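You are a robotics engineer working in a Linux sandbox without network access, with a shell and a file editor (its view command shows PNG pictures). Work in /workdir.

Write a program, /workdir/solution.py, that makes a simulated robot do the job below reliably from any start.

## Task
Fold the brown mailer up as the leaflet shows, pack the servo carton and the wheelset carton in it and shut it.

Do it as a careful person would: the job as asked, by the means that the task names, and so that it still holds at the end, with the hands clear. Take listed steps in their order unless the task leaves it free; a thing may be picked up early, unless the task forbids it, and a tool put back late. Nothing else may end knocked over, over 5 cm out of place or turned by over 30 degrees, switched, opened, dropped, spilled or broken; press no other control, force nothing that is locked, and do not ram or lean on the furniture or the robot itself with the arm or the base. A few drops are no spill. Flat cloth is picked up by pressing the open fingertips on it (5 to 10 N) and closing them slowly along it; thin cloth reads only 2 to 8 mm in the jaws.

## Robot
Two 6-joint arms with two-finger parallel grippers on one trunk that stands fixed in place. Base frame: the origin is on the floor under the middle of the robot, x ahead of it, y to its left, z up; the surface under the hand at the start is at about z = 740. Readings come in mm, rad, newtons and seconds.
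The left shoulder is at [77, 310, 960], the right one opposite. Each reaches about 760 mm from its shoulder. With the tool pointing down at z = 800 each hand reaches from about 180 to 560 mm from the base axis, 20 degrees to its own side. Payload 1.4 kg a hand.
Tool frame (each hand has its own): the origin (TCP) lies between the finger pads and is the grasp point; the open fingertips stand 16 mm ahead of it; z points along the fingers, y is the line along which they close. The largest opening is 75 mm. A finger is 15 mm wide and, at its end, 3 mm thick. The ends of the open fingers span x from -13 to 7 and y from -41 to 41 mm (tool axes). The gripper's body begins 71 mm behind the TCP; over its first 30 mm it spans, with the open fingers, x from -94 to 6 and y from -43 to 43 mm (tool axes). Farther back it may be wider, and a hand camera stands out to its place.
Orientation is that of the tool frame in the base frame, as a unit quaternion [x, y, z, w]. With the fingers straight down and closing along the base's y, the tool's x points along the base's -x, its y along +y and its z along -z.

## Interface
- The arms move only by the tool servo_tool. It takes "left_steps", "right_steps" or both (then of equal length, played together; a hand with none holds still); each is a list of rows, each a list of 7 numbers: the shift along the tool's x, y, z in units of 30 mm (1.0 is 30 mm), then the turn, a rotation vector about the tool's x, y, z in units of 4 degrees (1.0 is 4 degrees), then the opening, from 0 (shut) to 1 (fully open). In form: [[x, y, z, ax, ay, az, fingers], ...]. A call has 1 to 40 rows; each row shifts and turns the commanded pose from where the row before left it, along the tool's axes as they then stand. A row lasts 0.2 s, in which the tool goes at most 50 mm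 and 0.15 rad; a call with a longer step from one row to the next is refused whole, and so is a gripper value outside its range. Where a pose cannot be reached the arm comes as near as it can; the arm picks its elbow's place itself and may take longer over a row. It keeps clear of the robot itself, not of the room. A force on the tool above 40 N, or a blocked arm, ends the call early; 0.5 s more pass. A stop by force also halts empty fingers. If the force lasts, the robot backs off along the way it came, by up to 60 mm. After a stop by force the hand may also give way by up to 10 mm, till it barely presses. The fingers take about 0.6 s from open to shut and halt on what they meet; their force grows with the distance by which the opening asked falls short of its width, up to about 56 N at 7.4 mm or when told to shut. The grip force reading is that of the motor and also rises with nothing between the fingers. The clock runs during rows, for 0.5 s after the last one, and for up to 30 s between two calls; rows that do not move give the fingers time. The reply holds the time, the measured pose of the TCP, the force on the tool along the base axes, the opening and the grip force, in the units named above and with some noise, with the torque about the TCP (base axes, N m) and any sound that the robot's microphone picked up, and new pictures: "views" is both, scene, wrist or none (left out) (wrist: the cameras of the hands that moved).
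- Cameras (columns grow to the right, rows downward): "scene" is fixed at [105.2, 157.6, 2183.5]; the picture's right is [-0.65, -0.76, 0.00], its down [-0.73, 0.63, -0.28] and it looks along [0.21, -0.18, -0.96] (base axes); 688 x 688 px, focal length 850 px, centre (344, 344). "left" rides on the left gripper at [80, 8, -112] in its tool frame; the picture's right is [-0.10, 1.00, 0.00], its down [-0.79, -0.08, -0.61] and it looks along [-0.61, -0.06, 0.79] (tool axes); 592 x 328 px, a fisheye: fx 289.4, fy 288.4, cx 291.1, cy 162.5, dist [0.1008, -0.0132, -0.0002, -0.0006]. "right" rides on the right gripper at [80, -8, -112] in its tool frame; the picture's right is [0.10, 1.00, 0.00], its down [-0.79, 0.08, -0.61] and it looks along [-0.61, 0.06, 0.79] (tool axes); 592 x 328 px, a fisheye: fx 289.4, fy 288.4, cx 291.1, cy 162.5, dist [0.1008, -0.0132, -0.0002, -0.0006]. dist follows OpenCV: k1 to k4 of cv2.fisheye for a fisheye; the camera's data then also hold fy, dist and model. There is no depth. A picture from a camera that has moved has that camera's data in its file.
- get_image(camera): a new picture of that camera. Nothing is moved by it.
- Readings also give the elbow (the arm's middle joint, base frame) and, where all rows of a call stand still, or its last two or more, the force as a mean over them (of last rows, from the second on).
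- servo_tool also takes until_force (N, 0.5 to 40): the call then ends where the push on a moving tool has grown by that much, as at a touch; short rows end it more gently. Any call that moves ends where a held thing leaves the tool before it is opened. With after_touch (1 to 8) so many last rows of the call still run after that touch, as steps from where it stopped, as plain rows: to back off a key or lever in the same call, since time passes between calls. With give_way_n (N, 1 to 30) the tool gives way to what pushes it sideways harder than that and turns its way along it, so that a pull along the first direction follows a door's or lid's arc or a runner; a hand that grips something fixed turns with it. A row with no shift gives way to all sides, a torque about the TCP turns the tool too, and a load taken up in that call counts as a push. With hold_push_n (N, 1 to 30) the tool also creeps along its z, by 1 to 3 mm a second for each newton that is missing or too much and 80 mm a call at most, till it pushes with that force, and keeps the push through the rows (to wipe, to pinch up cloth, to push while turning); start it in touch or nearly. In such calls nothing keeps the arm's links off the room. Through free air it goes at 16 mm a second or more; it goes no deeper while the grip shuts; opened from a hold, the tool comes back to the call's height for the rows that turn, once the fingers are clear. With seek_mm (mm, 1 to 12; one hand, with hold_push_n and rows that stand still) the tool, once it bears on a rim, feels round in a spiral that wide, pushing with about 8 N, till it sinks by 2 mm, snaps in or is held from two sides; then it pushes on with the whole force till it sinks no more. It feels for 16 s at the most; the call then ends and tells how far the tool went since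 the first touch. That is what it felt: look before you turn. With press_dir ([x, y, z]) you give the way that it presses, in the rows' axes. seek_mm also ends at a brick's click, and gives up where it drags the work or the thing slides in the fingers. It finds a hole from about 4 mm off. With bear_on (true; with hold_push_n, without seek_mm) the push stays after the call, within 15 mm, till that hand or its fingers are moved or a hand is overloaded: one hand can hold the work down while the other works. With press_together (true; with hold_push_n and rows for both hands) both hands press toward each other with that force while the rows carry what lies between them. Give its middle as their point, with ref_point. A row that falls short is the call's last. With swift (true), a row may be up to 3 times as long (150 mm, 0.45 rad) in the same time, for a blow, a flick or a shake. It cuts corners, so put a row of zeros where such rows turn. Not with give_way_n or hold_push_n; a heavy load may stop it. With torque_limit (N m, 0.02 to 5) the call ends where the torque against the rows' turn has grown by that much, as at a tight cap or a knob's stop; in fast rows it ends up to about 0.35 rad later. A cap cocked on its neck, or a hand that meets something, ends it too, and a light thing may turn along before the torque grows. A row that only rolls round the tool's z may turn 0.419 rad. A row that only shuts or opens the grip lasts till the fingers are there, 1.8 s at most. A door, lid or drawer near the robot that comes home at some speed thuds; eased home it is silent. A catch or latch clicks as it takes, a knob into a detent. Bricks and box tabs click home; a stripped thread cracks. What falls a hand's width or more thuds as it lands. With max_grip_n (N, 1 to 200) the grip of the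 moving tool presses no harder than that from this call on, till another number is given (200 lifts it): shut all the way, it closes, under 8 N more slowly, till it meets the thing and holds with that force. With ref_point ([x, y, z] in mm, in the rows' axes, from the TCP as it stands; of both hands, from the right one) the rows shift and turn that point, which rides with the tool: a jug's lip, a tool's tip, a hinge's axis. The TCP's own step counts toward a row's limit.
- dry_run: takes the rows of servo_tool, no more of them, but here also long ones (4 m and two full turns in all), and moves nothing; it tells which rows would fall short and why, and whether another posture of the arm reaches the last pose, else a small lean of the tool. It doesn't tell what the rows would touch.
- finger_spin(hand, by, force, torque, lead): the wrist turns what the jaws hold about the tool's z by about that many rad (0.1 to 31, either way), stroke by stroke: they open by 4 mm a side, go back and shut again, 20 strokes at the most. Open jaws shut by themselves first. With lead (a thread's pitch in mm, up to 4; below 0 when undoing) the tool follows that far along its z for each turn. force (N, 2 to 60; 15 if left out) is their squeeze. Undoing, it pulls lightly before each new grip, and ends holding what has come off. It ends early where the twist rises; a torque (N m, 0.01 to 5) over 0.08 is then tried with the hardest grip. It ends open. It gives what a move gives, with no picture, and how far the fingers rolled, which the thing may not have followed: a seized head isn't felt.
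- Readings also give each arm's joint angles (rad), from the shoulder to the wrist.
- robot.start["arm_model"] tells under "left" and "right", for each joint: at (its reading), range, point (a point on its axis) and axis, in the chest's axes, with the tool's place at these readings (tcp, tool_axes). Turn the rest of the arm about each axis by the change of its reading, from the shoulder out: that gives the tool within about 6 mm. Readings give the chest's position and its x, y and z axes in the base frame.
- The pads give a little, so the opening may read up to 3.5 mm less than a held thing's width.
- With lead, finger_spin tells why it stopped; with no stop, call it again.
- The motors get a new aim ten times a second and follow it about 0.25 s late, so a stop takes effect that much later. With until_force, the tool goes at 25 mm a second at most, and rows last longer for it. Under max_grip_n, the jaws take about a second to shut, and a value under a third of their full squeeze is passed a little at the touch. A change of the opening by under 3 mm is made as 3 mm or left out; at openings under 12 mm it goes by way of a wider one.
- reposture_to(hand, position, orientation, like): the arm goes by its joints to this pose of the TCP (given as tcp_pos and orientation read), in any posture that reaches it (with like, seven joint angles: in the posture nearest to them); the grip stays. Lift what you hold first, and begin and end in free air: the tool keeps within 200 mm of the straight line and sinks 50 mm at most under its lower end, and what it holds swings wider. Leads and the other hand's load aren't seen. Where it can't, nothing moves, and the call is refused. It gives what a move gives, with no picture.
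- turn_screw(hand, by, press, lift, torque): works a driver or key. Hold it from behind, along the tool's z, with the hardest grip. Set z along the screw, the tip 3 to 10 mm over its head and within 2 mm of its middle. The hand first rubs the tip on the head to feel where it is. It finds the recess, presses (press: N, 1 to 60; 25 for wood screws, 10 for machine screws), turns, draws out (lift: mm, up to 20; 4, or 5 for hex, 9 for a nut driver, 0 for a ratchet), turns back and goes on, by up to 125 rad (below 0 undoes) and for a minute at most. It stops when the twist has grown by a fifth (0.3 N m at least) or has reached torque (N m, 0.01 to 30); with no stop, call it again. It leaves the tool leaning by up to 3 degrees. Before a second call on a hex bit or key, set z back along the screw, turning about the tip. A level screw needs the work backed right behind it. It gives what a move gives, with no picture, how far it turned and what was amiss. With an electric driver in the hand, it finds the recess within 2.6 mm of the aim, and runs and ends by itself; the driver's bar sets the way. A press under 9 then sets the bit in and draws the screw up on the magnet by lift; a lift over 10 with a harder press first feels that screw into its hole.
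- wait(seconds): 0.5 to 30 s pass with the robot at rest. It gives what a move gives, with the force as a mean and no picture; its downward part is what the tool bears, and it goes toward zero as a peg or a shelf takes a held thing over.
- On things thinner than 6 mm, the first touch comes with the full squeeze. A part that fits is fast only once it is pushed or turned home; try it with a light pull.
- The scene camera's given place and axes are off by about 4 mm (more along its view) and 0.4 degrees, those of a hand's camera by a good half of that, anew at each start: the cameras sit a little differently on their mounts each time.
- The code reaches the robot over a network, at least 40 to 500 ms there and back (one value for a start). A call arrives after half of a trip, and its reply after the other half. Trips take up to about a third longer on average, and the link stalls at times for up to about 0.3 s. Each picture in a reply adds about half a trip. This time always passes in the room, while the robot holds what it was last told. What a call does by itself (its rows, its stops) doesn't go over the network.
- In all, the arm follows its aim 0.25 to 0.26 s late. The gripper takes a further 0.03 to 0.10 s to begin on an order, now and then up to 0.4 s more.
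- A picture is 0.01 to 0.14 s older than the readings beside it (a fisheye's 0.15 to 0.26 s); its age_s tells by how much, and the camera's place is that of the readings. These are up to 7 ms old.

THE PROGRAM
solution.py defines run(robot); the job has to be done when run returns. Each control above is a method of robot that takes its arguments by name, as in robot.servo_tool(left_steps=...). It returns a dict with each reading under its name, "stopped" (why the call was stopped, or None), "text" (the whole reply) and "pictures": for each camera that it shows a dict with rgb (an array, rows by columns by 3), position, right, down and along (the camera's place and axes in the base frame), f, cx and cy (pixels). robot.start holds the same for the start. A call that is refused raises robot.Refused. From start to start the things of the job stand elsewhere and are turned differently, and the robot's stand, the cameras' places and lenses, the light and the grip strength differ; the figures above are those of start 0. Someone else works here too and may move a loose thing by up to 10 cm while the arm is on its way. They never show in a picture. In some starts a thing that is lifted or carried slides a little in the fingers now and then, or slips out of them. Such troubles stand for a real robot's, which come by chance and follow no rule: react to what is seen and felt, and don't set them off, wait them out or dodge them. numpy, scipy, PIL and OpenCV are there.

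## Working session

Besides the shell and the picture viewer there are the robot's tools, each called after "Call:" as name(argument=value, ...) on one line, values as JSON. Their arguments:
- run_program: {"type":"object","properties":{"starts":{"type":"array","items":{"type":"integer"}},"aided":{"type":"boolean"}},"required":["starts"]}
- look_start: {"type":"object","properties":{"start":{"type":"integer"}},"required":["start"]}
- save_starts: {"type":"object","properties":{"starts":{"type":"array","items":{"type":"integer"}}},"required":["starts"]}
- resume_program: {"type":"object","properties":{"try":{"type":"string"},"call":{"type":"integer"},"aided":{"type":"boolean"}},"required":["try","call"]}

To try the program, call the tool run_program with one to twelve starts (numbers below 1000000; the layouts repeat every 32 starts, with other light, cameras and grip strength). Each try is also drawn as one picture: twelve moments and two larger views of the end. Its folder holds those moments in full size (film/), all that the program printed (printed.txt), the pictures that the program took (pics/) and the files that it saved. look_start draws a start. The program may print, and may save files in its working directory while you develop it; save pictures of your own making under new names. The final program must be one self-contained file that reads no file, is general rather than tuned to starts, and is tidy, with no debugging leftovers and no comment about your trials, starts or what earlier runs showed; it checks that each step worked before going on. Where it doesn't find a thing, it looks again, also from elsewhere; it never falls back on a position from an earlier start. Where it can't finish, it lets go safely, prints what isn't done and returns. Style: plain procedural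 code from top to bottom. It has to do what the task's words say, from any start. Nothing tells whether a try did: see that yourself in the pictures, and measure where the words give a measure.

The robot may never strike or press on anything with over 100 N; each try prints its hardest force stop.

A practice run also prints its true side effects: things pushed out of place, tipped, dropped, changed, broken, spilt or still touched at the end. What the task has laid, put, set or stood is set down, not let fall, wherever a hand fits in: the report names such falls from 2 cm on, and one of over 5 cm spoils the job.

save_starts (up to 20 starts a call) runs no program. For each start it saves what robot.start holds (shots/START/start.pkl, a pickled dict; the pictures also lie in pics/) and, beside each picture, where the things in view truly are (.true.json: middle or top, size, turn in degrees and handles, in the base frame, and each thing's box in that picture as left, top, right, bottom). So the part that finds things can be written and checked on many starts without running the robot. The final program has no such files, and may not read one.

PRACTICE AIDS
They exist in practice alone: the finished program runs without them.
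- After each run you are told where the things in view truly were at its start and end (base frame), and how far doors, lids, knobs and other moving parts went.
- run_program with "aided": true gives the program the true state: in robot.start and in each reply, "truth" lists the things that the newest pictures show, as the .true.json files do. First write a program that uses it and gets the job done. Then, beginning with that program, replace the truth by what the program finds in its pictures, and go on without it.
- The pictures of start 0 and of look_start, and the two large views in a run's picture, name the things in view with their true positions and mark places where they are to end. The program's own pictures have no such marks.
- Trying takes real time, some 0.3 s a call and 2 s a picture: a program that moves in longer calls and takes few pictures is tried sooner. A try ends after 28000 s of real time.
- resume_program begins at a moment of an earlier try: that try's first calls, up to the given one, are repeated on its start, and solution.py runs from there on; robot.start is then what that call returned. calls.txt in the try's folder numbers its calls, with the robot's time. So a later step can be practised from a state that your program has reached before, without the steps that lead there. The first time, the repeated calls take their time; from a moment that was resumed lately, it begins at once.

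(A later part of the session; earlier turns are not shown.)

```bash
cd /workdir && sed -n 420,770p steps.py
```

```text
    expect({'back wall': 81}, 6)


def fold_ears(hand):
    """Swings both ears of the hand's side in."""
    front, back = hand + ' front ear', hand + ' back ear'
    swing_flap(hand, ((-54, 85, 22), (0, 1, 0), (1, 0, 0)), 36, {0: (48, 11, -16), 140: (48, 11, -16)}, 60, 18, (-32, 170, 40), 2, 1)
    expect({front: 80})
    for _ in range(3):
        if STATE['folds']['back wall'] < 72:
            push_back_wall(hand)
            leave_back_wall(hand)
        slope = np.tan(np.radians(90 - STATE['folds']['back wall']))
        swing_flap(hand, ((54 + 22 * slope, 85, 22), (0, 1, 0), (-1, 0, 0)), 33, {0: (50, -8, 0), 140: (60, -2, -37)}, 60, 14 + 35 * slope, (35, 170, 40), 2, 1)
        push_back_wall(hand)
        leave_back_wall(hand)
        aside(hand)
        expect({back: 78})
        if look({back: 0}):
            return
    raise Stop(f'the {back} does not stay in')


def straddle(hand, outer, inner, lean, push):
    """A waypoint with the outer and the inner fingertip at two places (out, up) in the middle of the side wall."""
    d = vec(*outer) - inner
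    return way(hand, (0, *outer), (np.degrees(np.arctan2(-d[1], d[0])), lean, 0), np.linalg.norm(d) / 75, 1, (0, -push, 0))


def on_side_wall(hand, lean, grip=0.0, push=0):
    """A waypoint astride the side wall, low down."""
    return way(hand, (27, 85, 12), (0, lean, 0), grip, 0, (0, 0, -push))


def squeeze(hand, newtons):
    width = move(hand, on_side_wall(hand, 41), speed=40, rest=7, max_grip_n=newtons)[hand + '_width']
    note('squeezed %d: %.1f gf %.1f' % (newtons, width, STATE['reply'][hand + '_grip_force']), hand)
    return width


def roll_side(hand, flat):
    """Stands the outer wall up and rolls the inner wall over the ears; tells whether the fingers then hold both."""
    crease, low = ((0, 88, 1.5), (0, 1, 0), (0, 0, 1)), (53, 10, 0)
    if flat:
        move(hand, way(hand, (0, 235, 50), (12, 0, 0), .4, 1), speed=200, rest=0)
        peel(hand, ((0, 88, 0), (0, 1, 0), (0, 0, 1)), 136, 0, 5.5, ((2, 5, 10, 16, 22, 28),))
        slip_under(hand, (0, 248, 7), (0, 202, 8), low)
    else:
        move(hand, way(hand, (0, 210, 40), low), rest=0)
    move(hand, *[on_arc(hand, crease, a, 105 if flat else 55, low, 1.5) for a in (15, 30, 45, 60, 75, 88)], speed=90)
    note('up polar %.0f %.0f' % polar(hand, crease), hand)
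    stages = [((103, 60), (70, 114), 15, 2), ((92, 52), (50, 102), 24, 3), ((91, 56), (37, 72), 33, 3), ((91, 38), (45, 38), 33, 3),
              ((91, 20), (62, 20), 33, 2)]
    move(hand, *[straddle(hand, *stage) for stage in stages[0 if flat else 1:]], speed=50, max_grip_n=200)
    note('rolled', hand, 1)
    return 7 < squeeze(hand, 8) < 32


def press_home(hand, most):
    """Squeezes the tabs up to their slots, then bears on the wall's top with the palm; tells whether they have clicked."""
    squeeze(hand, 35)
    move(hand, on_side_wall(hand, 41, .2), on_side_wall(hand, 45, .2), speed=40, rest=2)
    note('slid', hand)
    move(hand, on_side_wall(hand, 45), rest=6, max_grip_n=8)
    ARM[hand]['bearing'] = vec(3, 0, -75)
    for newtons in range(8, most + 1, 6):
        move(hand, on_side_wall(hand, 49, 0, newtons), speed=40, rest=3)
        note('palm %d w %.1f lean %.1f F %.0f' % (newtons, STATE['reply'][hand + '_width'], np.degrees(np.arccos(-true_pose(hand, joints(hand))[1][2, 2])), STATE['reply'][hand + '_contact_force'][2]), hand)
        if 'click' in str(STATE['heard']) and newtons >= 20:
            break
    move(hand, on_side_wall(hand, 46, 0, 4), rest=0)
    ARM[hand]['bearing'] = TIP
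    return 'click' in str(STATE['heard'])


def lock_side(hand):
    """Presses the tabs home. The ears let the wall's top down only while front and back wall stand upright."""
    other = OTHER[hand]
    if STATE['latched'] and press_home(hand, 26):
        return True
    for _ in range(2):
        let_go(other)
        push_back_wall(other)
        press_home(hand, 14)
        leave_back_wall(other)
        aside(other)
        look()
        take_hold(other, slide=False)
        if press_home(hand, 26):
            return True
    return False


def fold_side(hand):
    """Folds the side wall of the hand's side and locks its tabs in the base."""
    walls, flat = [hand + ' outer wall', hand + ' wall top', hand + ' inner wall'], True
    for _ in range(3):
        STATE['heard'] = []
        rolled = roll_side(hand, flat)
        expect(dict.fromkeys(walls + [hand + ' front ear', hand + ' back ear'], 90))
        locked = rolled and lock_side(hand)
        move(hand, on_side_wall(hand, 42, .4), rest=2)
        move(hand, way(hand, (0, 85, 95), (0, 33, 0), .4), rest=0)
        aside(hand)
        expect({'back wall': 86}, 4)
        if look(dict(zip(walls, (0, 10, 5))), dict(zip(walls, (52, 40, 65)))) and locked:
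            STATE['latched'] = True
            return
        flat = STATE['folds'][walls[0]] < 25
        if flat:
            fold_ears(hand)
    raise Stop(f'the {hand} side wall does not lock')


# ---------------------------------------------------------------- cartons

def locate(name):
    """Looks for a carton from above and, failing that, from both hands in several places."""
    for spot in (None, (280, 430), (300, 250), (420, 300), (200, 330)):
        if spot:
            play({hand: swing(hand, vec(spot[0], spot[1] * s, 1020), DOWN, 1) for hand, s in SIDE.items()}, rest=2)
        found = find_carton(name, snap('scene')) or find_carton(name, snap(*SIDE))
        if found:
            return found
    raise Stop(f'the {name} is nowhere to be seen')


def over_carton(hand, pose, lean, height):
    """A waypoint across a carton's width, of the two the one that suits the arm better."""
    def strain(R):
        q, miss = solve_joints(hand, p, R)
        return miss + abs(q[5]) + abs(q[3])

    p = vec(pose[0], pose[1], TABLE + height)
    return p, min((rz(pose[2] + half) @ ry(-lean) @ DOWN for half in (0, 180)), key=strain)


def take(name, lean, found=None):
    """Grips a carton where a close look shows it; gives the hand and the carton's size as it lies."""
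    for attempt in range(6):
        pose, size = found or locate(name)
        hand = 'left' if pose[1] > 0 else 'right'
        p, R = over_carton(hand, pose, lean, size[2] - 12)
        play({hand: swing(hand, p + [0, 0, 50] - 25 * R[:, 2] + 25 * R[:, 0] * [1, 1, 0], R, 1)}, rest=2)
        found = find_carton(name, snap(hand)) or attempt % 2 and (pose, size)
        note('hover %s %s' % (pose, found and found[0]))
        if not found:
            park(hand)
        elif np.linalg.norm((found[0] - pose)[:2]) < 25 and abs(wrap(found[0][2] - pose[2], 180)) < 20:
            p, R = vec(*found[0][:2], p[2]), rz(wrap(found[0][2] - pose[2], 180)) @ R
            move(hand, (p + [0, 0, 30], R), (p, R), speed=100, rest=0)
            settle(hand, within=2, tries=1)
            width = move(hand, (p, R, 0), rest=6, max_grip_n=10)[hand + '_width']
            note('took %.1f %.1f' % (width, STATE['reply'][hand + '_grip_force']))
            if abs(width - size[1] + 1) < 5:
                return hand, size
            move(hand, (p, R, 1), (p + [0, 0, 90], R), rest=0)
            park(hand)
            found = None
    raise Stop(f'the {name} could not be gripped')


def put_down(hand, size, p, R):
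    """Lowers the carton to its place and lets go; tells whether it was still in the hand."""
    move(hand, (p + [0, 0, 12], R), speed=100, rest=0)
    width = move(hand, (p - [0, 0, 2], R), speed=30)[hand + '_width']
    note('put %.1f' % width, hand)
    move(hand, (p - [0, 0, 2], R, (size[1] + 9) / 75), rest=2)
    move(hand, (p + [0, 0, 95], R), speed=100, rest=0)
    return width > size[1] - 6


def set_aside(name):
    """Takes a carton out of the way of the blank's flaps; gives how it then lies."""
    for _ in range(4):
        hand, size = take(name, 20)
        (p, R), spot = goal(hand), vec(400, 400 * SIDE[hand], 0)
        there, axes = over_carton(hand, spot, 20, size[2] - 12)
        move(hand, (p + [0, 0, 25], R), speed=60, rest=0)
        move(hand, (there + [0, 0, 25], axes), rest=0)
        done = put_down(hand, size, there, axes)
        park(hand)
        if done:
            return spot, size
    raise Stop(f'the {name} keeps slipping out of the fingers')


def is_packed(name):
    origin, axes = frame(STATE['pose'])
    middles = [(patch.mean(0) - origin[:2]) @ axes[:2, :2] for patch in carton_patches(snap('scene')[0], name)]
    say('packed', middles)
    return any(abs(ahead) < 45 and abs(out) < 70 for ahead, out in middles)


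def pack(name, found):
    """Lays a carton into its half of the box."""
    for _ in range(4):
        hand, size = take(name, 32, found)
        p, R = goal(hand)
        move(hand, (p + [0, 0, 25], R), speed=60)
        look()
        there, axes = way(hand, (3, 27, CARD + size[2] - 12), (0, 32, 0))[:2]
        move(hand, (at(hand, 0, 230, 35), axes), (at(hand, 0, 150, 95), axes), (there + [0, 0, 85], axes), rest=0)
        settle(hand, within=2, tries=1)
        put_down(hand, size, there, axes)
        aside(hand)
        park(hand)
        look()
        if is_packed(name):
            return
        found = None
    raise Stop(f'the {name} is not in the box')


# ---------------------------------------------------------------- lid

def fold_wing(hand):
    """Bends the lid's wing far enough over to stay square."""
    wing = hand + ' lid wing'
    for _ in range(3):
        swept = swing_flap(hand, ((57, 77, 118), (0, 1, 0), (-1, 0, 0)), 37, {0: (55, -3, 0), 155: (60, -2, -38)}, 60, 24, (20, 180, 125), 2.5, 4)
        aside(hand)
        expect({wing: 90})
        if look({wing: 10}, {wing: 40}) and swept:
            return
    raise Stop(f'the {wing} does not stay in')


def fold_tuck(hand):
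    """Bends the tuck flap over, while the other hand clamps the lid across its flat wing."""
    other, clamp = OTHER[hand], (3, 68, 90)
    crease = (58, -5, 171), (0, 0, 1), (-1, 0, 0)
    angles = {0: (58, -3, -3), 30: (55, 0, 5), 60: (48, 10, 25), 90: (25, 28, 60), 120: (0, 35, 90), 142: (-15, 35, 90)}
    for _ in range(3):
        move(other, way(other, (50, 175, 166), clamp, .95), speed=200, rest=0)
        move(other, way(other, (50, 57, 118), clamp, .95), speed=80, rest=0)
        settle(other, within=2, tries=2)
        width = move(other, way(other, (55, 57, 118), clamp), rest=6, max_grip_n=45)[other + '_width']
        note('clamped %.1f' % width, other)
        if 1 < width < 5:
            move(other, way(other, (55, 57, 118), clamp, push=(0, 0, -6)))
            swept = swing_flap(hand, crease, 44, angles, 150, 28, (20, 170, 220), 4, 4)
            move(other, way(other, (55, 57, 118), clamp))
        move(other, (*goal(other), .8), rest=2)
        move(other, way(other, (50, 175, 166), clamp, .8), rest=0)
        aside(other)
        aside(hand)
        expect({'tuck flap': 84})
        if look({'tuck flap': 10}):
            return
    raise Stop('the tuck flap does not stay bent')


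def on_lid(lid, radius, tuck=None, off=3):
    """A place (ahead, up) on the lid's outer face, or on the tuck flap's."""
    def along(degrees):
        return vec(-np.sin(np.radians(degrees)), np.cos(np.radians(degrees)))

    if tuck is None:
        return vec(54, 66.5) + radius * along(lid) + off * along(lid - 90)
    return vec(54, 66.5) + 104.5 * along(lid) + radius * along(lid + tuck) + off * along(lid + tuck - 90)


def fork(hand, rear, front, down=0):
    """A waypoint with the fingertips at two places (ahead, up), one behind the other."""
    d = rear - front
    return way(hand, (rear[0], -5, rear[1]), (np.degrees(np.arctan2(-d[1], d[0])), 25, 90), np.linalg.norm(d) / 75, 1, (0, 0, -down))


def pin_side(hand):
    """Pins the box by the top of a side wall, clear of the lid and its wing."""
    angles = (42, 8, 0)
    move(hand, way(hand, (0, 130, 110), angles), way(hand, (0, 82.5, 80), angles), rest=0)
    settle(hand)
    move(hand, way(hand, (0, 82.5, 69), angles), speed=30, rest=0)
    move(hand, way(hand, (0, 82.5, 69), angles, push=(0, -1, -15)), speed=60)
    note('pinned', hand)


def shut_lid(hand):
    other, side = OTHER[hand], (55, -3, 5)
    pin_side(other)
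    look()
    move(hand, way(hand, (86, 150, 153), side), way(hand, (86, 25, 153), side), rest=0)
    for lid, out, angles in ((15, 25, side), (35, 15, (48, 10, 25)), (55, -5, (25, 28, 60))):
        ahead, up = on_lid(lid, 87, off=6)
        move(hand, way(hand, (ahead, out, up), angles, push=(-1.5, 0, 0)), speed=70)
        note('lid %d %s pin %s' % (lid, STATE['robot'].pose(), where(other)), hand)
    move(hand, way(hand, (40, -5, 150), (10, 28, 80)), way(hand, (30, -5, 185), (5, 25, 90)), speed=70, rest=0)
    move(hand, fork(hand, vec(30, 185), vec(-38, 190)), fork(hand, vec(27, 135), vec(-41, 143)), speed=70, max_grip_n=200)
    note('astride', hand, 1)
    for lid, radius, tuck in ((38, 76, 90), (48, 72, 116), (58, 69, 116), (67, 66, 113)):
        move(hand, fork(hand, on_lid(lid, radius, off=2), on_lid(lid, 28, tuck, 2), 2), speed=40)
        note('fork %d %d w %.0f %s' % (lid, tuck, STATE['reply'][hand + '_width'], STATE['robot'].pose()), hand, 1)
    for lid, front in ((72, (-62, 85)), (82, (-66, 80)), (90, (-66, 80))):
        move(hand, fork(hand, on_lid(lid, 68), vec(*front), 3), speed=40)
        note('down %d' % lid, hand, 1)
    move(hand, fork(hand, on_lid(90, 68), vec(-46, 69.5), 8), speed=40, rest=20)
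    note('pressed', hand)
    move(hand, fork(hand, on_lid(90, 68), vec(-46, 69.5)), fork(hand, vec(-14, 130), vec(-46, 130)), speed=30)
    note('shut', hand)
    release(other)
    aside(other)


# ---------------------------------------------------------------- the job

def job():
    STATE['latched'] = False
    park(*SIDE)
    survey()
    lying = {name: set_aside(name) for name in CARTONS}
    look()
    first = 'left' if STATE['pose'][2] < 0 else 'right'
    second = OTHER[first]
    lay_out(first)
    fold_front_wall(first)
    fold_back_wall(second)
    turn_square(first)
    play({first: swing(first, *way(first, (-70, 200, 110), (48, 11, -16))[:3])}, rest=0)
    fold_ears(first)
    let_go(second)
    take_hold(first)
    fold_ears(second)
    STATE['robot'].watch = True
    fold_side(second)
    let_go(first)
    take_hold(second)
    fold_side(first)
    let_go(second)
    park(*SIDE)
    for name in CARTONS:
        pack(name, lying[name])
    expect({'back wall': 89}, 2)
    expect({'lid': 0, 'left lid wing': 5, 'right lid wing': 5}, 6)
    look()
    STATE['robot'].watch = 'both'
    for hand in SIDE:
        play({hand: swing(hand, *way(hand, (-70, 200, 130), (30, 15, 20))[:3]) for hand in SIDE}, rest=0)
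        take_hold(OTHER[hand])
        fold_wing(hand)
        let_go(OTHER[hand])
        if hand == 'left':
            fold_tuck(hand)
    park(*SIDE)
    look()
    play({'left': swing('left', *way('left', (-20, 200, 130), (42, 8, 0))[:3]), 'right': swing('right', *way('right', (60, 220, 170), (55, -3, 5))[:3])}, rest=0)
    shut_lid('right')
    park(*SIDE)
```

```bash
cd /workdir && cat sight.py dev.py setrun.sh nt.sh solution.py off.py col.py
```

```text
from core import *
from scipy.optimize import least_squares

# ---------------------------------------------------------------- finding things

CARTONS = {'servo carton': vec(72, 44, 20), 'wheelset carton': vec(80, 38, 19)}


def snap(*names):
    """New pictures, each with its camera's true pose and its colours less the table's."""
    return [as_view(name, STATE['robot'].get_image(camera=name)['pictures'][name]) for name in names]


def as_view(name, picture):
    camera = scene_camera(picture) if name == 'scene' else true_camera(name, joints(name))
    tones = np.dstack(colours(picture))
    X, Y = np.mgrid[340:700:8, -460:460:8]
    uv = project(picture, camera, np.dstack([X, Y, X * 0 + TABLE]).reshape(-1, 3)).astype(int)
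    uv = uv[((uv >= 0) & (uv < tones.shape[1::-1])).all(1)]
    samples = np.vstack([tones[uv[:, 1], uv[:, 0]], tones[0, :1]])
    samples = samples[samples[:, 2] >= np.median(samples[:, 2]) - .7]
    table = np.median(samples[samples[:, 0] <= np.percentile(samples[:, 0], 50)], 0)
    return dict(picture=picture, camera=camera, tones=tones - table.astype('f4'))


def top_view(view, step):
    """A view's tones on the table's plane; rows run along x from 100, columns along y from -700."""
    X, Y = np.mgrid[100:860:step, -700:700:step]
    uv = project(view['picture'], view['camera'], np.dstack([X, Y, X * 0 + TABLE])).astype('f4')
    return cv2.remap(view['tones'], uv[..., 0], uv[..., 1], cv2.INTER_LINEAR, borderValue=(9, 9, 9)).transpose(2, 0, 1)


def on_table(view, points):
    """Where the camera's rays through these points meet the table."""
    eye = view['camera'][0]
    return eye[:2] + (points - eye)[..., :2] * (eye[2] - TABLE) / np.maximum(eye[2] - points[..., 2:], 10)


def find_table_edge(view):
    """The x of the table's near edge."""
    red, blue, light = top_view(view, 2)[:, :150, 150:550]
    table = (np.abs(red) < .07) & (np.abs(blue) < .1) & (np.abs(light + .3) < .55)
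    return 100 + 2 * (np.argmax((table[6:] & table[4:-2] & ~table[1:-5] & ~table[:-6]).sum(1)) + 3.0)


def carton_patches(view, name):
    """Outlines, on the table's plane, of the patches that have a carton's colour."""
    red, blue, light = top_view(view, 1.5)
    tint = np.minimum(blue - red, 2.5 * blue) if name == 'servo carton' else np.minimum(-1.25 * blue - 1.5 * red, -blue)
    mask = tint > np.where(light > .08, .1, .2)
    mask = cv2.morphologyEx(mask.astype('u1'), cv2.MORPH_CLOSE, np.ones((7, 7)))
    mask = cv2.morphologyEx(mask, cv2.MORPH_OPEN, np.ones((3, 3)))
    outlines = [np.float32(c[:, 0, ::-1] * 1.5 + [100, -700]) for c in cv2.findContours(mask, cv2.RETR_EXTERNAL, cv2.CHAIN_APPROX_NONE)[0]]
    return [outline for outline in outlines if 300 < cv2.contourArea(outline) < 12000]


def find_carton(name, views):
    """A carton's pose and its size as it lies, from the view that shows it best, or None."""
    rays = np.transpose(arc(0, 0, 1, 0, 345, 24))
    corners = np.array([(x, y, z) for x in (-.5, .5) for y in (-.5, .5) for z in (0, 1)])
    best = (2.5, None)
    for view in views:
        for outline in carton_patches(view, name):
            box = cv2.boxPoints(cv2.minAreaRect(outline))
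            long = max(np.diff(box[:3], axis=0), key=np.linalg.norm)
            for doubt, order in ((0, [0, 1, 2]), (1, [0, 2, 1]), (1.5, [1, 2, 0])):
                size = CARTONS[name][order]

                def misfit(pose):
                    origin, axes = frame(pose)
                    return (on_table(view, origin + corners * size @ axes.T) @ rays).max(0) - (outline @ rays).max(0)

                for spin in (0, 60, 120):
                    fit = least_squares(misfit, [*box.mean(0), np.degrees(np.arctan2(long[1], long[0])) + spin], max_nfev=12)
                    error = doubt + fit.fun.std() + max(abs(fit.fun.mean() - 1) - 2, 0)
                    if error < best[0]:
                        best = error, (fit.x, size); STATE['mean']=fit.fun.mean()
    STATE['carton_fit'] = best[0]
    return best[1]


def card_map(view, centre):
    """For each square millimetre round a place: 1 where the view shows card, -1 where table, 0 where anything else."""
    X, Y = np.mgrid[-380:380, -380:380] + np.reshape(centre, (2, 1, 1))
    uv = project(view['picture'], view['camera'], np.dstack([X, Y, X * 0 + TABLE])).astype('f4')
    red, blue, light = cv2.remap(view['tones'], uv[..., 0], uv[..., 1], cv2.INTER_LINEAR, borderValue=(9, 9, 9)).transpose(2, 0, 1)
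    known = (np.abs(blue + .9 * red) < .085 + .35 * np.clip(red, 0, 1)) & (np.abs(red - .2) < .3) & (light > -1.3)
    known &= X > STATE['edge'] + 3
    return np.float32(np.clip((red - .12) / .08, -1, 1) * known)


def silhouette(view, centre, pose, folds):
    """The mailer's shape on that map."""
    origin, axes = frame(pose)
    mask = np.zeros((760, 760), 'u1')
    for name, (R, t) in fold_up(folds).items():
        spots = on_table(view, SLABS[name] @ (axes @ R).T + origin + axes @ t) - centre + 380
        cv2.fillConvexPoly(mask, cv2.convexHull(np.int32(spots[:, ::-1] * 16)), 1, shift=4)
    return mask


def search_mailer(view, folds, angles):
    """The mailer's rough pose, wherever it lies."""
    centre = vec(430, -30)
    cards = np.pad(cv2.resize(card_map(view, centre), (152, 152), interpolation=cv2.INTER_AREA), 52)
    best = (-np.inf, None)
    for angle in angles:
        shape = cv2.resize(np.float32(silhouette(view, centre, (*centre, angle), folds)), (152, 152), interpolation=cv2.INTER_AREA)
        pattern = 2 * shape - cv2.dilate(shape, np.ones((7, 7)))
        _, score, _, (column, row) = cv2.minMaxLoc(cv2.matchTemplate(cards, pattern, cv2.TM_CCORR))
        if score > best[0]:
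            best = score, vec(*(centre + 5 * vec(row - 52, column - 52)), wrap(angle))
    return best[1]


def fit_mailer(view, pose, folds, loose):
    """The pose and the loose creases' angles that explain a view best, with their cost and the area left unexplained."""
    centre = np.round(pose[:2])
    cards = card_map(view, centre)
    start = np.r_[pose, [folds.get(name, 0) for name in loose]]
    spread = np.r_[8, 8, 4, list(loose.values())]

    def cost(x):
        mask = silhouette(view, centre, x[:3], {**folds, **dict(zip(loose, x[3:]))})
        return 25 * (((x - start) / spread) ** 2).sum() - cv2.mean(cards, mask)[0] * cv2.countNonZero(mask)

    x, least = start, cost(start)
    for step in np.geomspace(1.6, .04, 9):
        for _ in range(6):
            before = x
            for change in [*np.diag(spread * step), None]:
                change = x - before if change is None else change
                for trial in (x + change, x - change):
                    value = cost(trial)
                    if value < least - 1e-6:
                        x, least = trial, value
                        break
            if x is before:
                break
    folds = {**folds, **dict(zip(loose, x[3:]))}
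    mask = silhouette(view, centre, x[:3], folds)
    near = cv2.dilate(mask, np.ones((61, 61)))
    wrong = np.uint8(np.where(mask, cards < -.5, near & (cards > .5)))
    STATE['dbg'] = cards, mask
    return dict(pose=x[:3], folds=folds, cost=least, wrong=cv2.countNonZero(cv2.erode(wrong, np.ones((5, 5)))))
import pickle, os, json, time, copy, cv2, numpy as np
np.set_printoptions(precision=1,suppress=True,linewidth=220)
_f=None
def say(*a):
    global _f
    if _f is None: _f=open('notes.txt','w')
    print(*[round(float(x),1) if isinstance(x,(float,np.floating)) else x for x in a],file=_f,flush=True)
def pack(r):
    r=dict(r)
    if r.get('pictures'): r['pictures']={k:{**p,'rgb':cv2.imencode('.png',p['rgb'])[1]} for k,p in r['pictures'].items()}
    return r
def unpack(r):
    r=dict(r)
    if r.get('pictures'): r['pictures']={k:{**p,'rgb':cv2.imdecode(p['rgb'],1)} for k,p in r['pictures'].items()}
    return r
def load(run):
    L=[]
    with open(f'/workdir/runs/{run}/log.pkl','rb') as f:
        while True:
            try: L.append(pickle.load(f))
            except EOFError: return L
class Rec:
    """Logs every reply; on a resumed try, serves the first replies from the earlier try's log."""
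    def __init__(s,robot,run=None,call=0):
        s.r=robot; s.Refused=getattr(robot,'Refused',Exception); s.n=0; s.truth={}; s.watch=False; s.seen={}
        s.cache=load(run)[:call+1] if run and (robot is None or robot.start['t']>0) else []
        s.f=open('log.pkl','wb')
        s.start=unpack(s.cache[0][2]) if s.cache else robot.start
        s.note('start',{},s.start)
    def note(s,name,kw,r):
        pickle.dump((name,kw,pack(r)),s.f); s.f.flush()
        s.last=r
        if r.get('pictures'): s.fresh=set()
        for x in r.get('truth') or []:
            s.truth[x['name'].replace('brown mailer ','')]=x
            if r.get('pictures'): s.fresh.add(x['name'].replace('brown mailer ',''))
    def __getattr__(s,name):
        def call(**kw):
            s.n+=1
            if s.watch and name=='servo_tool' and any(not any(v[-1][:6]) for k,v in kw.items() if 'steps' in k): kw['views']=s.watch if isinstance(s.watch,str) else 'scene'
            if s.n<len(s.cache):
                if s.cache[s.n][0]!=name: say('!! cache mismatch',s.n,name)
                elif any(np.shape(kw[k])!=np.shape(s.cache[s.n][1].get(k)) or np.abs(np.array(kw[k])-s.cache[s.n][1][k]).max()>.02 for k in kw if 'steps' in k): say('!! cache differs',s.n)
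                r=unpack(s.cache[s.n][2])
            else: r=getattr(s.r,name)(**kw)
            s.note(name,kw,r)
            if s.watch and r.get('pictures'):
                f=s.folds(); ch={n:f[n] for n in f if abs(f[n]-s.seen.get(n,f[n]))>1.0}
                s.seen={**f,**s.seen,**ch}
                if ch: say(s.n,'~',' '.join(f"{''.join(w[0] for w in n.split()).upper()}={v:.0f}" for n,v in ch.items()))
            if r.get('stopped'): say('!! stopped',s.n,r['stopped'][:110])
            known=[l for l in r.get('text','').split('\n') if l and not l.startswith(('t:','left_','right_','chest','left joints','right joints','truth','stops so far','taken')) and 'stopped in row' not in l]
            if known and known!=['taken']: say('   >>',s.n,known)
            return r
        return call
    def angles(s):
        ab=lambda n:''.join(w[0] for w in n.split()).upper() if ' ' in n else n
        return ' '.join(f"{ab(n)}={x['now']:.1f}" for n,x in sorted(s.truth.items()) if 'now' in x and n in s.fresh and abs(x['now'])>1.5)
    def pose(s):
        m=s.truth['brown mailer']; return np.array([*m['centre'][:2],(m['yaw']+270)%360-180])
    def folds(s):
        return {n:x['now'] for n,x in s.truth.items() if 'now' in x}
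def force(hand):
    """Tip force (mailer frame) from the joints' deflection, less friction; the wrist counts most."""
    import core
    arm=core.ARM[hand]; q=np.array(core.STATE['reply'][hand+'_joint angles'])[core.JOINTS]
    p,R,axes,points=core.nominal_pose(hand,q,True); J=np.cross(axes,p+R@core.TIP-points)/1000
    tau=(arm['aim']-q-arm['sense']*core.FRICTION)*core.STIFFNESS; w=1/(core.FRICTION*core.STIFFNESS)
    F=np.linalg.lstsq(J*w[:,None],tau*w,rcond=None)[0]
    return core.frame(core.STATE['pose'])[1].T@F*np.array([1,core.SIDE[hand],1])
#!/bin/bash
# setrun.sh [run call] : writes the dev wrapper
if [ -n "$1" ]; then A="robot,'$1',$2"; else A="robot"; fi
cat > /workdir/solution.py <<F
import sys; sys.path.insert(0,'/workdir')
from steps import *
from dev import Rec
def run(robot):
    robot=Rec($A) if hasattr(robot,'dry_run') else robot
    set_up(robot)
    try: job()
    except Stop as e: say('STOP',e)
F
#!/bin/bash
# nt.sh run-prefix from-call
for d in runs/$1*; do echo "== $d"; awk -v f=${2:-0} '{n=($1=="!!"||$1==">>")?($1=="!!"?$3:$2):$1; if(n+0>0) last=n+0; if(last>=f) print}' $d/notes.txt | sed 's/  */ /g; s/\[ /[/g; s/ \]/]/g' | cut -c1-200; done
import sys; sys.path.insert(0,'/workdir')
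from steps import *
from dev import Rec
def run(robot):
    robot=Rec(robot,'046_start15',353) if hasattr(robot,'dry_run') else robot
    set_up(robot)
    try: job()
    except Stop as e: say('STOP',e)
import os,sys,mock,core,dev,selfc,numpy as np
os.makedirs('/tmp/off',exist_ok=True); os.chdir('/tmp/off')
import plan,traceback
where=lambda:'>'.join(f'{f.name}:{f.lineno}' for f in traceback.extract_stack() if f.filename.endswith(('steps.py','solution.py')) and f.name not in ('run','job'))
goals={}; seq={}; orig=core.rows_for
def rows_for(hand,path):
    out=[]; seq[hand]=[]; goals[hand]=[e[:2] for e in path]
    for e in path: out+=orig(hand,[e]); seq[hand].append((core.ARM[hand]['aim'],e[1]))
    return out
core.rows_for=rows_for
servo=mock.Mock.servo_tool
def servo_tool(s,**k):
    if seq:
        n=max(map(len,seq.values())); get=lambda h,i:seq[h][i] if h in seq else (core.ARM[h]['aim'],core.ARM[h]['grip'])
        g=min((*selfc.gap(*get('left',i),*get('right',i)),i) for i in range(n))
        if g[0]<15: dev.say(s.n+1,'GAP',where(),g[0],g[1],f'row {g[2]}/{n}')
        for h in seq:
            B=np.array([selfc.balls(h,*a) for a in seq[h]]); x=(B[...,0]-selfc.RAD)[(np.abs(B[...,1])<170)&(B[...,2]<1000)]
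            if len(x) and x.min()<165: dev.say(s.n+1,'BODY',h,x.min())
        hits={}; o,A=core.frame(core.STATE.get('pose',s.p)); placed=core.fold_up(core.STATE.get('folds',{}))
        Rs=np.array([placed[n][0] for n in plan.NAMES]); ts=np.array([placed[n][1] for n in plan.NAMES])
        for h in seq:
            for i,(q,g) in enumerate(goals[h]):
                p,R=core.true_pose(h,q); L=plan.shape(h,round(g,1)); B=selfc.balls(h,q,g); kk=selfc.FR>0
                P=(np.vstack([L@R.T+p,B[kk]])-o)@A; rad=np.r_[np.zeros(len(L)),selfc.RAD[kk]+6]; back=np.r_[-L[:,2],np.full(kk.sum(),300)]
                X=np.einsum('pnj,pjk->pnk',P[None]-ts[:,None],Rs); ij=np.clip(X[...,:2]+350.5,0,699).astype(int)
                D=np.hypot(plan.MAPS[np.arange(len(Rs))[:,None],ij[...,0],ij[...,1]],np.maximum(np.abs(X[...,2]-1.5)-1.5,0))-rad
                D=np.vstack([D,P[:,2]-rad])
                for part,m,lim in (('fin',(back>30)&(back<86),2),('body',(back>=86)&(back<300),7),('arm',back==300,12)):
                    for j in np.nonzero(D[:,m].min(1)<lim)[0]:
                        key=f'{h[0]}.{part}:{(plan.AB+["T"])[j]}'; hits[key]=min(hits.get(key,(99,0)),(round(D[j,m].min()),i))
        if hits: dev.say(s.n+1,'HIT',where(),' '.join(f'{a}{b[0]}@{b[1]}/{n}' for a,b in hits.items()))
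        seq.clear()
    return servo(s,**k)
mock.Mock.servo_tool=servo_tool
import steps,solution
a=sys.argv[1].split(',') if len(sys.argv)>1 else [385]
m=mock.Mock(10,[float(x) for x in a]+[0]*(3-len(a)))
steps.survey=lambda:core.STATE.update(pose=m.p)
steps.look=lambda *a:True
steps.is_packed=lambda n:True
def take(name,lean,found=None):
    h='left' if name[0]=='s' else 'right'; size=steps.CARTONS[name]; pose=found[0] if found else core.vec(480,300*core.SIDE[h],40)
    core.play({h:core.swing(h,*steps.over_carton(h,pose,lean,85),1)}); core.move(h,(*steps.over_carton(h,pose,lean,8),size[1]/75)); return h,size
steps.take=take
drag=steps.drag
steps.drag=lambda t:(drag(t),core.STATE.update(pose=m.p))
solution.run(m)
print(''.join(l for l in open('notes.txt') if any(w in l for w in ('MISS','GAP','BODY','HIT','STOP')) or len(sys.argv)>2)); print('t',m.t)
"""Offline clearance between the grippers, the table and the card."""
from core import *
import steps, selfc
def cloud(hand,grip):
    parts={}
    for f,nm in ((1,'outer'),(-1,'inner')):
        P=[]
        for z in np.r_[16:-71:-3.]:
            back=np.interp(z,[-71,-55,-35,16],[-90,-90,-50,-4]); th=np.interp(z,[-71,-60,-27,-7,16],[25,25,13,6.5,2])
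            for x in np.linspace(back,8,max(3,int((8-back)/6))):
                for y in (0,th): P.append((x,f*SIDE[hand]*(37.5*grip+y),z))
        P=np.array(P); parts[nm+'-tip']=P[P[:,2]>0]; parts[nm]=P[P[:,2]<=0]
    box=lambda a,b:np.stack(np.meshgrid(*[np.linspace(l,h,int((h-l)/8)+2) for l,h in zip(a,b)]),-1).reshape(-1,3)
    parts['body']=np.vstack([box((-96,-46,-118),(6,46,-71)),box((-80,-32,-150),(-8,32,-118))])
    parts['cam']=np.vstack([box((64,-15,-142),(106,30,-96)),box((0,-5,-146),(70,15,-130))])*[1,SIDE[hand],1]
    return parts
def world(hand,w):
    o,A=frame(STATE['pose']); p,R,g=w[:3]
    return {k:((P-TIP)@R.T+p-o)@A for k,P in cloud(hand,g).items()}
def dist(P,name,placed,rad=0):
    R,t=placed[name]; Q=(P-t)@R; poly=PANELS[name][3]
    a=poly[None]; b=np.roll(poly,-1,0)[None]; q=Q[:,None,:2]
    s=np.clip(((q-a)*(b-a)).sum(-1)/((b-a)**2).sum(-1),0,1); d=np.linalg.norm(q-a-s[...,None]*(b-a),axis=-1).min(1)
    cross=((a[...,1]>q[...,1])!=(b[...,1]>q[...,1]))&(q[...,0]<a[...,0]+(q[...,1]-a[...,1])*(b-a)[...,0]/((b-a)[...,1]+1e-9))
    d[cross.sum(1)%2==1]=0
    return np.hypot(d,np.maximum(np.abs(Q[:,2]-1.5)-1.5,0)).__sub__(rad).min()
def ab(n): return ''.join(w[0] for w in n.split()).upper() if ' ' in n else n
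def check(ws,folds,lim=8,tag=''):
    placed=fold_up(folds); out=[]; Q={}; W={h:world(h,w) for h,w in ws.items()}
    for h,parts in W.items():
        q,m=solve_joints(h,*ws[h][:2]); o=[]
        if m>.5: o.append(f'MISS{m:.0f}')
        for k,P in parts.items():
            near=[f'{ab(n)}{d:.0f}' for n in PANELS if (d:=dist(P,n,placed))<lim]
            if P[:,2].min()<lim: near.append(f'T{P[:,2].min():.0f}')
            if near: o.append(k+':'+','.join(near))
        B=selfc.balls(h,q,ws[h][2]); Q[h]=q; oo,A=frame(STATE['pose']); k=selfc.FR>0
        near=[f'{ab(n)}{d:.0f}' for n in PANELS if (d:=dist((B[k]-oo)@A,n,placed,selfc.RAD[k]))<lim+10]
        if near: o.append('arm:'+','.join(near))
        x=(B[:,0]-selfc.RAD)[(np.abs(B[:,1])<170)&(B[:,2]<1000)]
        if len(x) and x.min()<170: o.append(f'BODY{x.min():.0f}')
        out.append(h[0]+str(np.degrees(q).round().astype(int).tolist())+' '+' '.join(o))
    if len(W)==2:
        out.append('gap%.0f %s'%selfc.gap(Q['left'],ws['left'][2],Q['right'],ws['right'][2]))
    print(tag,' | '.join(out))
def draw(scenes,name='v/a.png',size=400):
    rows=[]
    for ws,folds in scenes:
        placed=fold_up(folds); ims=[]
        for V in (np.array([[0,-1,0],[-1,0,0],[0,0,1.]]),np.array([[0,-1,0],[0,0,-1],[-1,0,0.]]),np.array([[1,0,0],[0,0,-1],[0,-1,0.]])):
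            im=np.full((size*3//4,size,3),255,'u1'); s=size/520; c=np.array([size/2,size*(.45 if V[1,0] else .7)])
            f=lambda P:np.int32((P@V.T)[:,:2]*s+c)
            for h,w in ws.items():
                for k,P in world(h,w).items(): cv2.polylines(im,[cv2.convexHull(f(P))],1,(200,0,0) if h=='left' else (0,0,200),1)
            for n,(R,t) in placed.items():
                cv2.polylines(im,[f(np.c_[PANELS[n][3],np.full(len(PANELS[n][3]),1.5)]@R.T+t)],1,(0,120,0),1)
            ims.append(im)
        rows.append(np.hstack(ims))
    cv2.imwrite(name,np.vstack(rows))
def start(X=380):
    import mock
    set_up(mock.Mock()); STATE['pose']=vec(X,0,0)
def F(**k):
    names={ab(n):n for n in PANELS}; out={}
    for a,v in k.items():
        for b in ([a] if a in names else ['L'+a,'R'+a]): out[names[b]]=v
    return out
def inside(Q,poly):
    a=poly[None]; b=np.roll(poly,-1,0)[None]; q=Q[:,None,:2]
    return (((a[...,1]>q[...,1])!=(b[...,1]>q[...,1]))&(q[...,0]<a[...,0]+(q[...,1]-a[...,1])*(b-a)[...,0]/((b-a)[...,1]+1e-9))).sum(1)%2==1
def pen(hand,w,folds,names):
    """How far the hand reaches through each panel from its outer face."""
    P=np.vstack(list(world(hand,w).values())); placed=fold_up(folds); out={}
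    for n in PANELS:
        if ab(n) in names:
            R,t=placed[n]; Q=(P-t)@R; m=inside(Q,PANELS[n][3])&(Q[:,2]<70)
            out[ab(n)]=round(float(Q[m,2].max())) if m.any() else None
    out['T']=round(float(P[:,2].min()))
    q,m=solve_joints(hand,*w[:2]); out['q']=np.degrees(q).round().astype(int).tolist()+([f'MISS{m:.0f}'] if m>.5 else [])
    return out
```

```bash
cd /workdir && ls && ls runs | tail -30 && ./nt.sh 033 0 | tail -70
```

```text
__pycache__
an.py
cal0.pkl
cal0.py
cal1.py
caps.npy
col.py
core.py
core040.py
core_v1.py
dev.py
exp.py
fing.py
fitc.py
fits.py
fr.py
geo0.py
ik1.py
k2.py
kin.py
mock.py
nt.sh
off.py
pics
plan.py
replay.py
runs
selfc.py
setrun.sh
sheet.py
shots
sight.py
sight042.py
sight_v1.py
sol028.py
sol030.py
sol032.py
sol033.py
sol034.py
solution.py
spheres.npy
start0
steps.py
steps028.py
steps036.py
steps037.py
steps040.py
steps041.py
steps042.py
steps_v1.py
stiff.py
t.py
t1.py
t2.py
t3.py
tab.py
tab2.py
tc.py
tc2.py
top.py
top2.py
tt.py
v
vis0.py
025_start2
026_start10
026_start15
026_start2
027_start15
027_start2
028_start15
028_start2
029_start15
030_start15
031_start15
032_start15
033_start15
034_start15
035_start15
036_start15
037_start15
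038_start15
039_start15
040_start15
040_start2
041_start15
041_start2
042_start15
042_start2
043_start15
044_start15
045_start15
046_start15
047_start15
121 263 [418. -4. 0.] 
124 ~ RFE=149
124 272 ear polar 143 36 r [-32.4 56.3 22.1] f [-0.4 -0.6 -0.2] [418. -3. 0.] 
125 ~ RFE=82
125 274 ear done r [-29.3 171. 40.6] f [-0.7 0.3 0.6] [418. -3. 0.] 
127 ~ RBE=1
128 ~ BW=63 RBE=141
128 283 ear polar 135 32 r [35.4 62.1 26.] f [0.7 -0.2 0.3] [417. -4. -1.] 
129 ~ RBE=77
129 285 ear done r [36.4 173.7 38.6] f [-0.5 -1.3 -0.5] [417. -4. -1.] 
131 ~ BW=93 RLW=8
131 290 nudged r [39.9 115.8 119.6] f [-0.7 0.9 0.6] [416. -4. -1.] 
132 ~ BW=80 RLW=2
133 294 nudge done r [92.3 172.6 118.2] f [-0.1 -0.7 0.2] [416. -4. -1.] 
134 294 ears [416. -4. -1.] 
135 ~ FW=82
138 301 [419. -4. -1.] 
141 ~ BW=78
144 ~ LBE=89
144 311 ear pinched 2.2 l [25.2 87.4 22.7] f [-0.9 0.2 1.9] [422. -4. 0.] 
145 ~ LBE=88 BW=85
145 313 ear held l [20.1 87. 22.7] f [1. -0.8 -4.1] [422. -5. 0.] 
146 313 [422. -5. 0.] 
150 320 edge r [-3.9 222.2 -1.4] f [0.7 -5.5 -5.1] [422. -5. 0.] 
151 ~ LFE=78 LBE=87 ROW=2 RIW=25 RWT=35
151 322 peel 28 polar 33 117 r [1.9 186.5 62.3] f [0.2 -2. -2.7] [425. -4. 2.] 
152 ~ ROW=0 RIW=8 RWT=13
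152 324 off r [-0.5 252.9 31.1] f [-0.2 -0.8 -1.1] [425. -4. 2.] 
154 328 under r [-3.8 200.1 3.5] f [-0. 0.1 0.5] [425. -4. 2.] 
155 ~ ROW=45 RIW=15 RWT=24 RBE=80
155 331 up polar 59 107 r [-2.4 142.8 93.3] f [0.6 -1.8 -0.4] [425. -4. 2.] 
156 ~ RFE=86 ROW=72 RBE=86
156 332 up polar 87 107 r [-1.3 93.5 108.5] f [0.7 -1.5 -0.7] [425. -4. 2.] 
157 ~ RFE=90 ROW=90 RIW=20 RWT=30 RBE=91
157 335 roll r [-6.1 88.9 56.2] f [2.6 -5.4 -2.8] [425. -4. 2.] 
158 ~ LFE=77 RFE=92 RIW=24 RWT=66 RBE=92
158 337 roll r [-0.9 86.8 57.8] f [0.8 -2.5 -0.9] [426. -3. 3.] 
159 ~ RFE=93 LBE=86 RIW=46 RWT=79
159 340 roll r [5. 84.9 47.3] f [1.5 -3.1 -4.] [427. -2. 3.] 
160 ~ RIW=77 RWT=80 RBE=90
!! stopped 160 stopped in row 3 (right hand): the held thing left the tool; the commanded 
160 342 roll r [8.8 86.7 30.7] f [0. -0. 0.] [427. -2. 3.] 
161 ~ RFE=90 RIW=94 RWT=76
161 350 squeezed 16.1 r [4. 80.1 31.3] f [-0.9 0.4 1.] [425. -3. 2.] 
162 ~ RFE=91 RIW=96 RWT=75
162 352 slid 16.4 7.8 r [3.7 79.5 25.9] f [0.3 0.1 -5.8] [424. -3. 3.] 
163 354 slid 16.6 8.6 r [2.8 78.4 23.] f [-0.3 0.5 -9.8] [423. -2. 3.] 
164 ~ LFE=74 RFE=90 RIW=110 RWT=70
164 357 slid 9.5 39.4 r [-8.2 84.2 3.2] f [-4.1 1.8 -4.5] [420. -4. 3.] 
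165 359 slid 9.9 4.2 r [-11. 84.7 1.2] f [-4.1 1.9 -9.7] [420. -4. 3.] 
167 ~ RIW=109
167 363 side done r [-10.8 80.9 89.3] f [0.3 0.3 -0.5] [421. -4. 3.] 
168 363 side [421. -4. 3.] 
169 ~ LBE=76
172 374 alone [420. -4. 3.] 
176 ~ RIW=106 RWT=73
176 382 top 4 r [-11.6 87.7 66.7] f [0.9 -0.3 -3.8] [420. -4. 3.] 
177 ~ RIW=104 RWT=75
177 384 top 10 r [-12.1 88. 65.6] f [0.5 0. -8.3] [420. -4. 3.] 
178 386 top 16 r [-12.7 87.3 65.2] f [0.3 0.3 -14.] [420. -4. 3.] 
179 ~ RIW=102 RWT=77
179 388 top 22 r [-14.1 88.1 63.9] f [0.1 0.4 -19.5] [420. -4. 3.] 
180 ~ BW=83
180 390 top 28 r [-17. 90. 58.9] f [-0.5 0.7 -23.6] [420. -4. 3.] 
181 ~ RIW=101 RWT=78
181 392 rub r [-19.2 89.2 62.4] f [-5.5 0.3 -18.7] [420. -4. 3.] 
182 394 rub r [-11. 89.3 63.9] f [5.7 0.2 -22.] [420. -4. 3.] 
183 396 rub r [-19.4 89.2 62.1] f [-5.4 0.2 -19.3] [420. -4. 3.] 
184 398 rub r [-13. 87.7 64.1] f [0.4 0.1 -22.4] [420. -4. 3.] 
186 400 end [420. -4. 3.] 
```

```bash
cd /workdir && ./nt.sh 042_start15 195 | cut -c1-170 | head -150
```

```text
== runs/042_start15
195 ~ RWT=60 L=9 LLW=15
196 ~ BW=81 RIW=115 RWT=64
196 405 palm 8 w 12.2 lean 49.9 F 18 r [32.3 80. 21.8] f [0.8 0.2 -5.3]
197 407 palm 14 w 12.2 lean 50.3 F 22 r [31.9 79.3 21.8] f [1.1 0.5 -9.6]
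200 ~ BW=86 L=6 LLW=9
202 look [439.8 12.5 1.1] err [-2.2 1.5 0.1] wrong 91 [] bw=87 | BW=85.7 FW=82.1 LFE=80.7 lid=6.1 RBE=89.7 RFE=89.7 RIW=115.0 ROW=90.2 RWT=64.9
209 426 pinched 2.9 l [-60.8 50.7 45.5] f [0.6 -1.6 -2.4]
210 ~ FW=87
211 look [440.9 8.4 0.4] err [-3.1 0.4 0.4] wrong 70 [] bw=87 | BW=85.6 FW=87.4 LBE=73.9 LFE=80.7 RBE=89.7 RFE=89.7 RIW=116.3 ROW=90.2 RWT=63.5
212 431 squeezed 35: 8.5 gf 34.4 r [31.1 82. 19.7] f [2.9 -0.7 -5.4]
213 ~ BW=84 RIW=113 RWT=61
213 432 slid r [32.7 79.7 19.5] f [-0.5 0.4 1.]
214 ~ RIW=116 RWT=63
215 ~ FW=91 RIW=113 RWT=67
215 437 palm 8 w 8.8 lean 49.5 F 21 r [30. 82.2 22.] f [3.6 -0.7 -8.]
216 ~ RIW=110 RWT=70
216 439 palm 14 w 8.8 lean 49.6 F 25 r [29.2 82.4 20.7] f [3. -0.2 -11.1]
217 ~ RIW=108 RWT=72
217 441 palm 20 w 8.8 lean 48.8 F 28 r [24.8 84.4 14.2] f [3. 0.3 -14.5]
218 ~ RIW=100 RWT=80
 >> 218 ['heard: click, click']
218 443 palm 26 w 9.0 lean 48.5 F 33 r [23.8 85.3 11.4] f [2.7 0.6 -17.5]
220 ~ FW=90 BW=88
223 look [447.7 13.4 1.4] err [-2.3 0.4 0.4] wrong 47 [11953, 148] bw=90 | BW=87.7 FW=89.8 LBE=73.9 LFE=80.7 LLW=8.9 lid=5.9 RFE=89.5 RIW=99.5 RWT=79.8
228 look [445.7 12.6 1.4] err [-2.3 0.6 0.4] wrong 107 [] bw=89 | LBE=73.9 LFE=80.7 LLW=8.9 RBE=89.5 RFE=89.5 RIW=99.5 ROW=89.6 RWT=79.8
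235 469 pinched 2.7 r [-53.5 48.9 48.8] f [0.1 -0.2 -0.5]
241 look [421.9 1. -0.4] err [-3.1 -0. 0.6] wrong 86 [] bw=89 | BW=87.9 FW=89.8 LFE=80.7 LLW=8.9 lid=5.6 RBE=89.5 RFE=89.5 RIW=99.5 ROW=89.6 RWT=79.8
245 482 edge l [-4.8 234.9 -3.2] f [0.4 -7.8 -7.2]
246 484 peel 28 polar 32 118 l [0.2 188.3 58.4] f [0.2 -2.1 -0.6]
247 ~ LWT=12 LIW=6
249 489 before l [0.1 242.9 6.6] f [0.5 -0.5 -0.1]
250 ~ LWT=14 LIW=7
250 490 under l [-2.4 204.9 6.] f [0.8 -1.7 -0.9]
251 ~ LFE=85 LOW=46 LWT=31 LIW=15 LBE=83 LLW=12
251 494 up polar 71 103 l [13.6 122. 98.6] f [0.3 -11.7 -3.1]
252 ~ LFE=90 LOW=90 LWT=99 LIW=52 LBE=90 LLW=18
252 499 rolled l [10.4 75.1 33.7] f [0.3 -0.7 -1.7]
253 ~ LIW=61
253 502 squeezed 8: 23.3 gf 8.6 l [16.6 65.5 24.2] f [6.6 1.3 -5.8]
254 ~ LOW=89 LWT=98 LIW=63
254 504 squeezed 35: 22.0 gf 31.6 l [17.4 66.4 24.5] f [6.4 1.2 -5.7]
255 ~ LWT=97 LIW=65
255 506 slid l [18.2 67.9 25.1] f [7.2 0.8 -5.8]
257 ~ LIW=66
257 510 palm 8 w 23.7 lean 49.3 F 17 l [21.3 67.6 18.5] f [5.6 1.6 -10.2]
258 ~ LWT=96
258 512 palm 14 w 24.1 lean 49.7 F 20 l [21.4 66.8 16.9] f [5.7 1.9 -14.6]
259 514 palm 20 w 24.6 lean 49.5 F 24 l [19.9 67. 14.] f [6.1 2. -18.6]
260 ~ LIW=67
260 516 palm 26 w 24.6 lean 48.5 F 27 l [15.5 69.8 6.8] f [5.7 2.5 -21.8]
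262 ~ LWT=94 LIW=69
263 ~ LIW=70
265 ~ LWT=93 L=-6
266 look [430.5 -5.6 -3.6] err [-4.5 0.4 0.4] wrong 1225 [] bw=80 | BW=87.8 FW=89.8 LBE=89.4 LFE=89.4 LIW=70.7 LLW=18.3 LOW=89.1 LWT=92.5 lid=-5.8 RBE=89.5 RIW=99.6 RWT=7
268 ~ LWT=91 LIW=72 BW=90 RLW=12
268 531 nudged r [43.3 119.9 118.3] f [-0.8 -0.4 0.4]
269 ~ LWT=79 LIW=101 LLW=17
269 534 squeezed 35: 9.1 gf 30.9 l [28.3 82.7 16.6] f [-0.5 0.4 0.8]
270 ~ LWT=81 LIW=99 RLW=1
 >> 270 ['heard: click, click']
270 537 slid l [26. 85.9 13.5] f [0.5 -0.3 0.7]
271 ~ LWT=82 RLW=10
272 ~ LWT=90 LIW=90 RLW=5
272 541 palm 8 w 9.8 lean 48.8 F 18 l [25.3 85.8 16.8] f [4. -0.7 -8.5]
273 543 palm 14 w 9.8 lean 48.7 F 21 l [24.5 85.8 15.6] f [3.6 -0.3 -11.5]
276 ~ L=-3 RLW=2
278 look [432.6 -4.2 -7.6] err [-4.4 1.8 -0.6] wrong 352 [] bw=86 | BW=91.0 FW=89.4 LBE=89.5 LFE=89.5 LIW=89.3 LLW=17.1 LOW=89.6 LWT=91.1 lid=-2.7 RIW=99.6 RWT=79.7
285 563 pinched 2.7 r [-51.4 48.5 49.1] f [-0.1 0.3 0.5]
287 look [434.4 -5. -7.6] err [-3.6 0. -0.6] wrong 477 [] bw=86 | BW=90.9 FW=89.5 LBE=89.5 LFE=89.5 LIW=89.3 LOW=89.6 LWT=91.1 RBE=89.5 RFE=89.5 RIW=99.6 ROW=89.7 RWT=79.
288 ~ FW=88
288 568 squeezed 35: 8.8 gf 30.0 l [23.6 82.9 13.4] f [2.1 0. -2.4]
289 570 slid l [24.9 83.4 12.6] f [0.1 0.3 1.6]
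291 ~ FW=91
291 575 palm 8 w 9.5 lean 48.4 F 20 l [23.7 83.1 16.1] f [3. 0.1 -6.7]
292 577 palm 14 w 9.4 lean 48.4 F 23 l [23.2 82.9 15.5] f [2.9 0.3 -10.2]
293 579 palm 20 w 9.4 lean 47.5 F 28 l [18.9 84.9 10.] f [2.6 0.6 -13.4]
295 ~ FW=90
297 ~ L=-6
298 look [435.2 -8.8 -8.1] err [-5.8 1.2 -0.1] wrong 1098 [493, 227] bw=83 | BW=90.4 FW=89.5 LFE=89.5 LIW=89.4 LWT=89.9 lid=-6.3 RBE=89.5 RFE=89.5 RIW=99.6 ROW=89.7 RWT=7
303 look [436.3 -10.6 -8.1] err [-4.7 0.4 -0.1] wrong 1116 [] bw=83 | LBE=89.5 LFE=89.5 LIW=89.4 LLW=16.4 LOW=89.6 LWT=89.9 RBE=89.5 RFE=89.5 RIW=99.6 ROW=89.7 RWT=79.7
306 604 hover [400. 400. 0.] [395.9 398.6 -0.2]
309 611 took 43.3 8.6
311 look [436.3 -10.6 -8.1] err [-4.7 0.4 -0.1] wrong 1117 [] bw=83 | FW=89.5 LBE=89.5 LFE=89.5 LIW=89.4 LLW=16.4 LOW=89.6 LWT=89.9 RBE=89.5 RIW=99.6 ROW=89.7 RWT=79.7
315 622 put 43.3 l [2.9 27.5 12.2] f [0.2 -0.2 0.6]
320 look [436.3 -10.6 -8.1] err [-4.7 0.4 -0.1] wrong 1117 [] bw=83 | LBE=89.5 LFE=89.5 LIW=89.4 LLW=16.4 LOW=89.6 LWT=89.9 RBE=89.5 RIW=99.6 ROW=89.7 RWT=79.7
packed [array([2.3, 35.3])]
323 634 hover [400. -400. 0.] None
335 646 hover [397.4 -399.3 -1.8] None MISS 4.0
347 660 hover [397.4 -399.2 -1.7] None MISS 4.0
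359 673 hover [397.4 -399.3 -1.8] None MISS 4.0
371 687 hover [397.7 -399.5 -1.5] None MISS 4.0
383 701 hover [397.4 -399.2 -1.7] None MISS 4.0
STOP the wheelset carton could not be gripped
```

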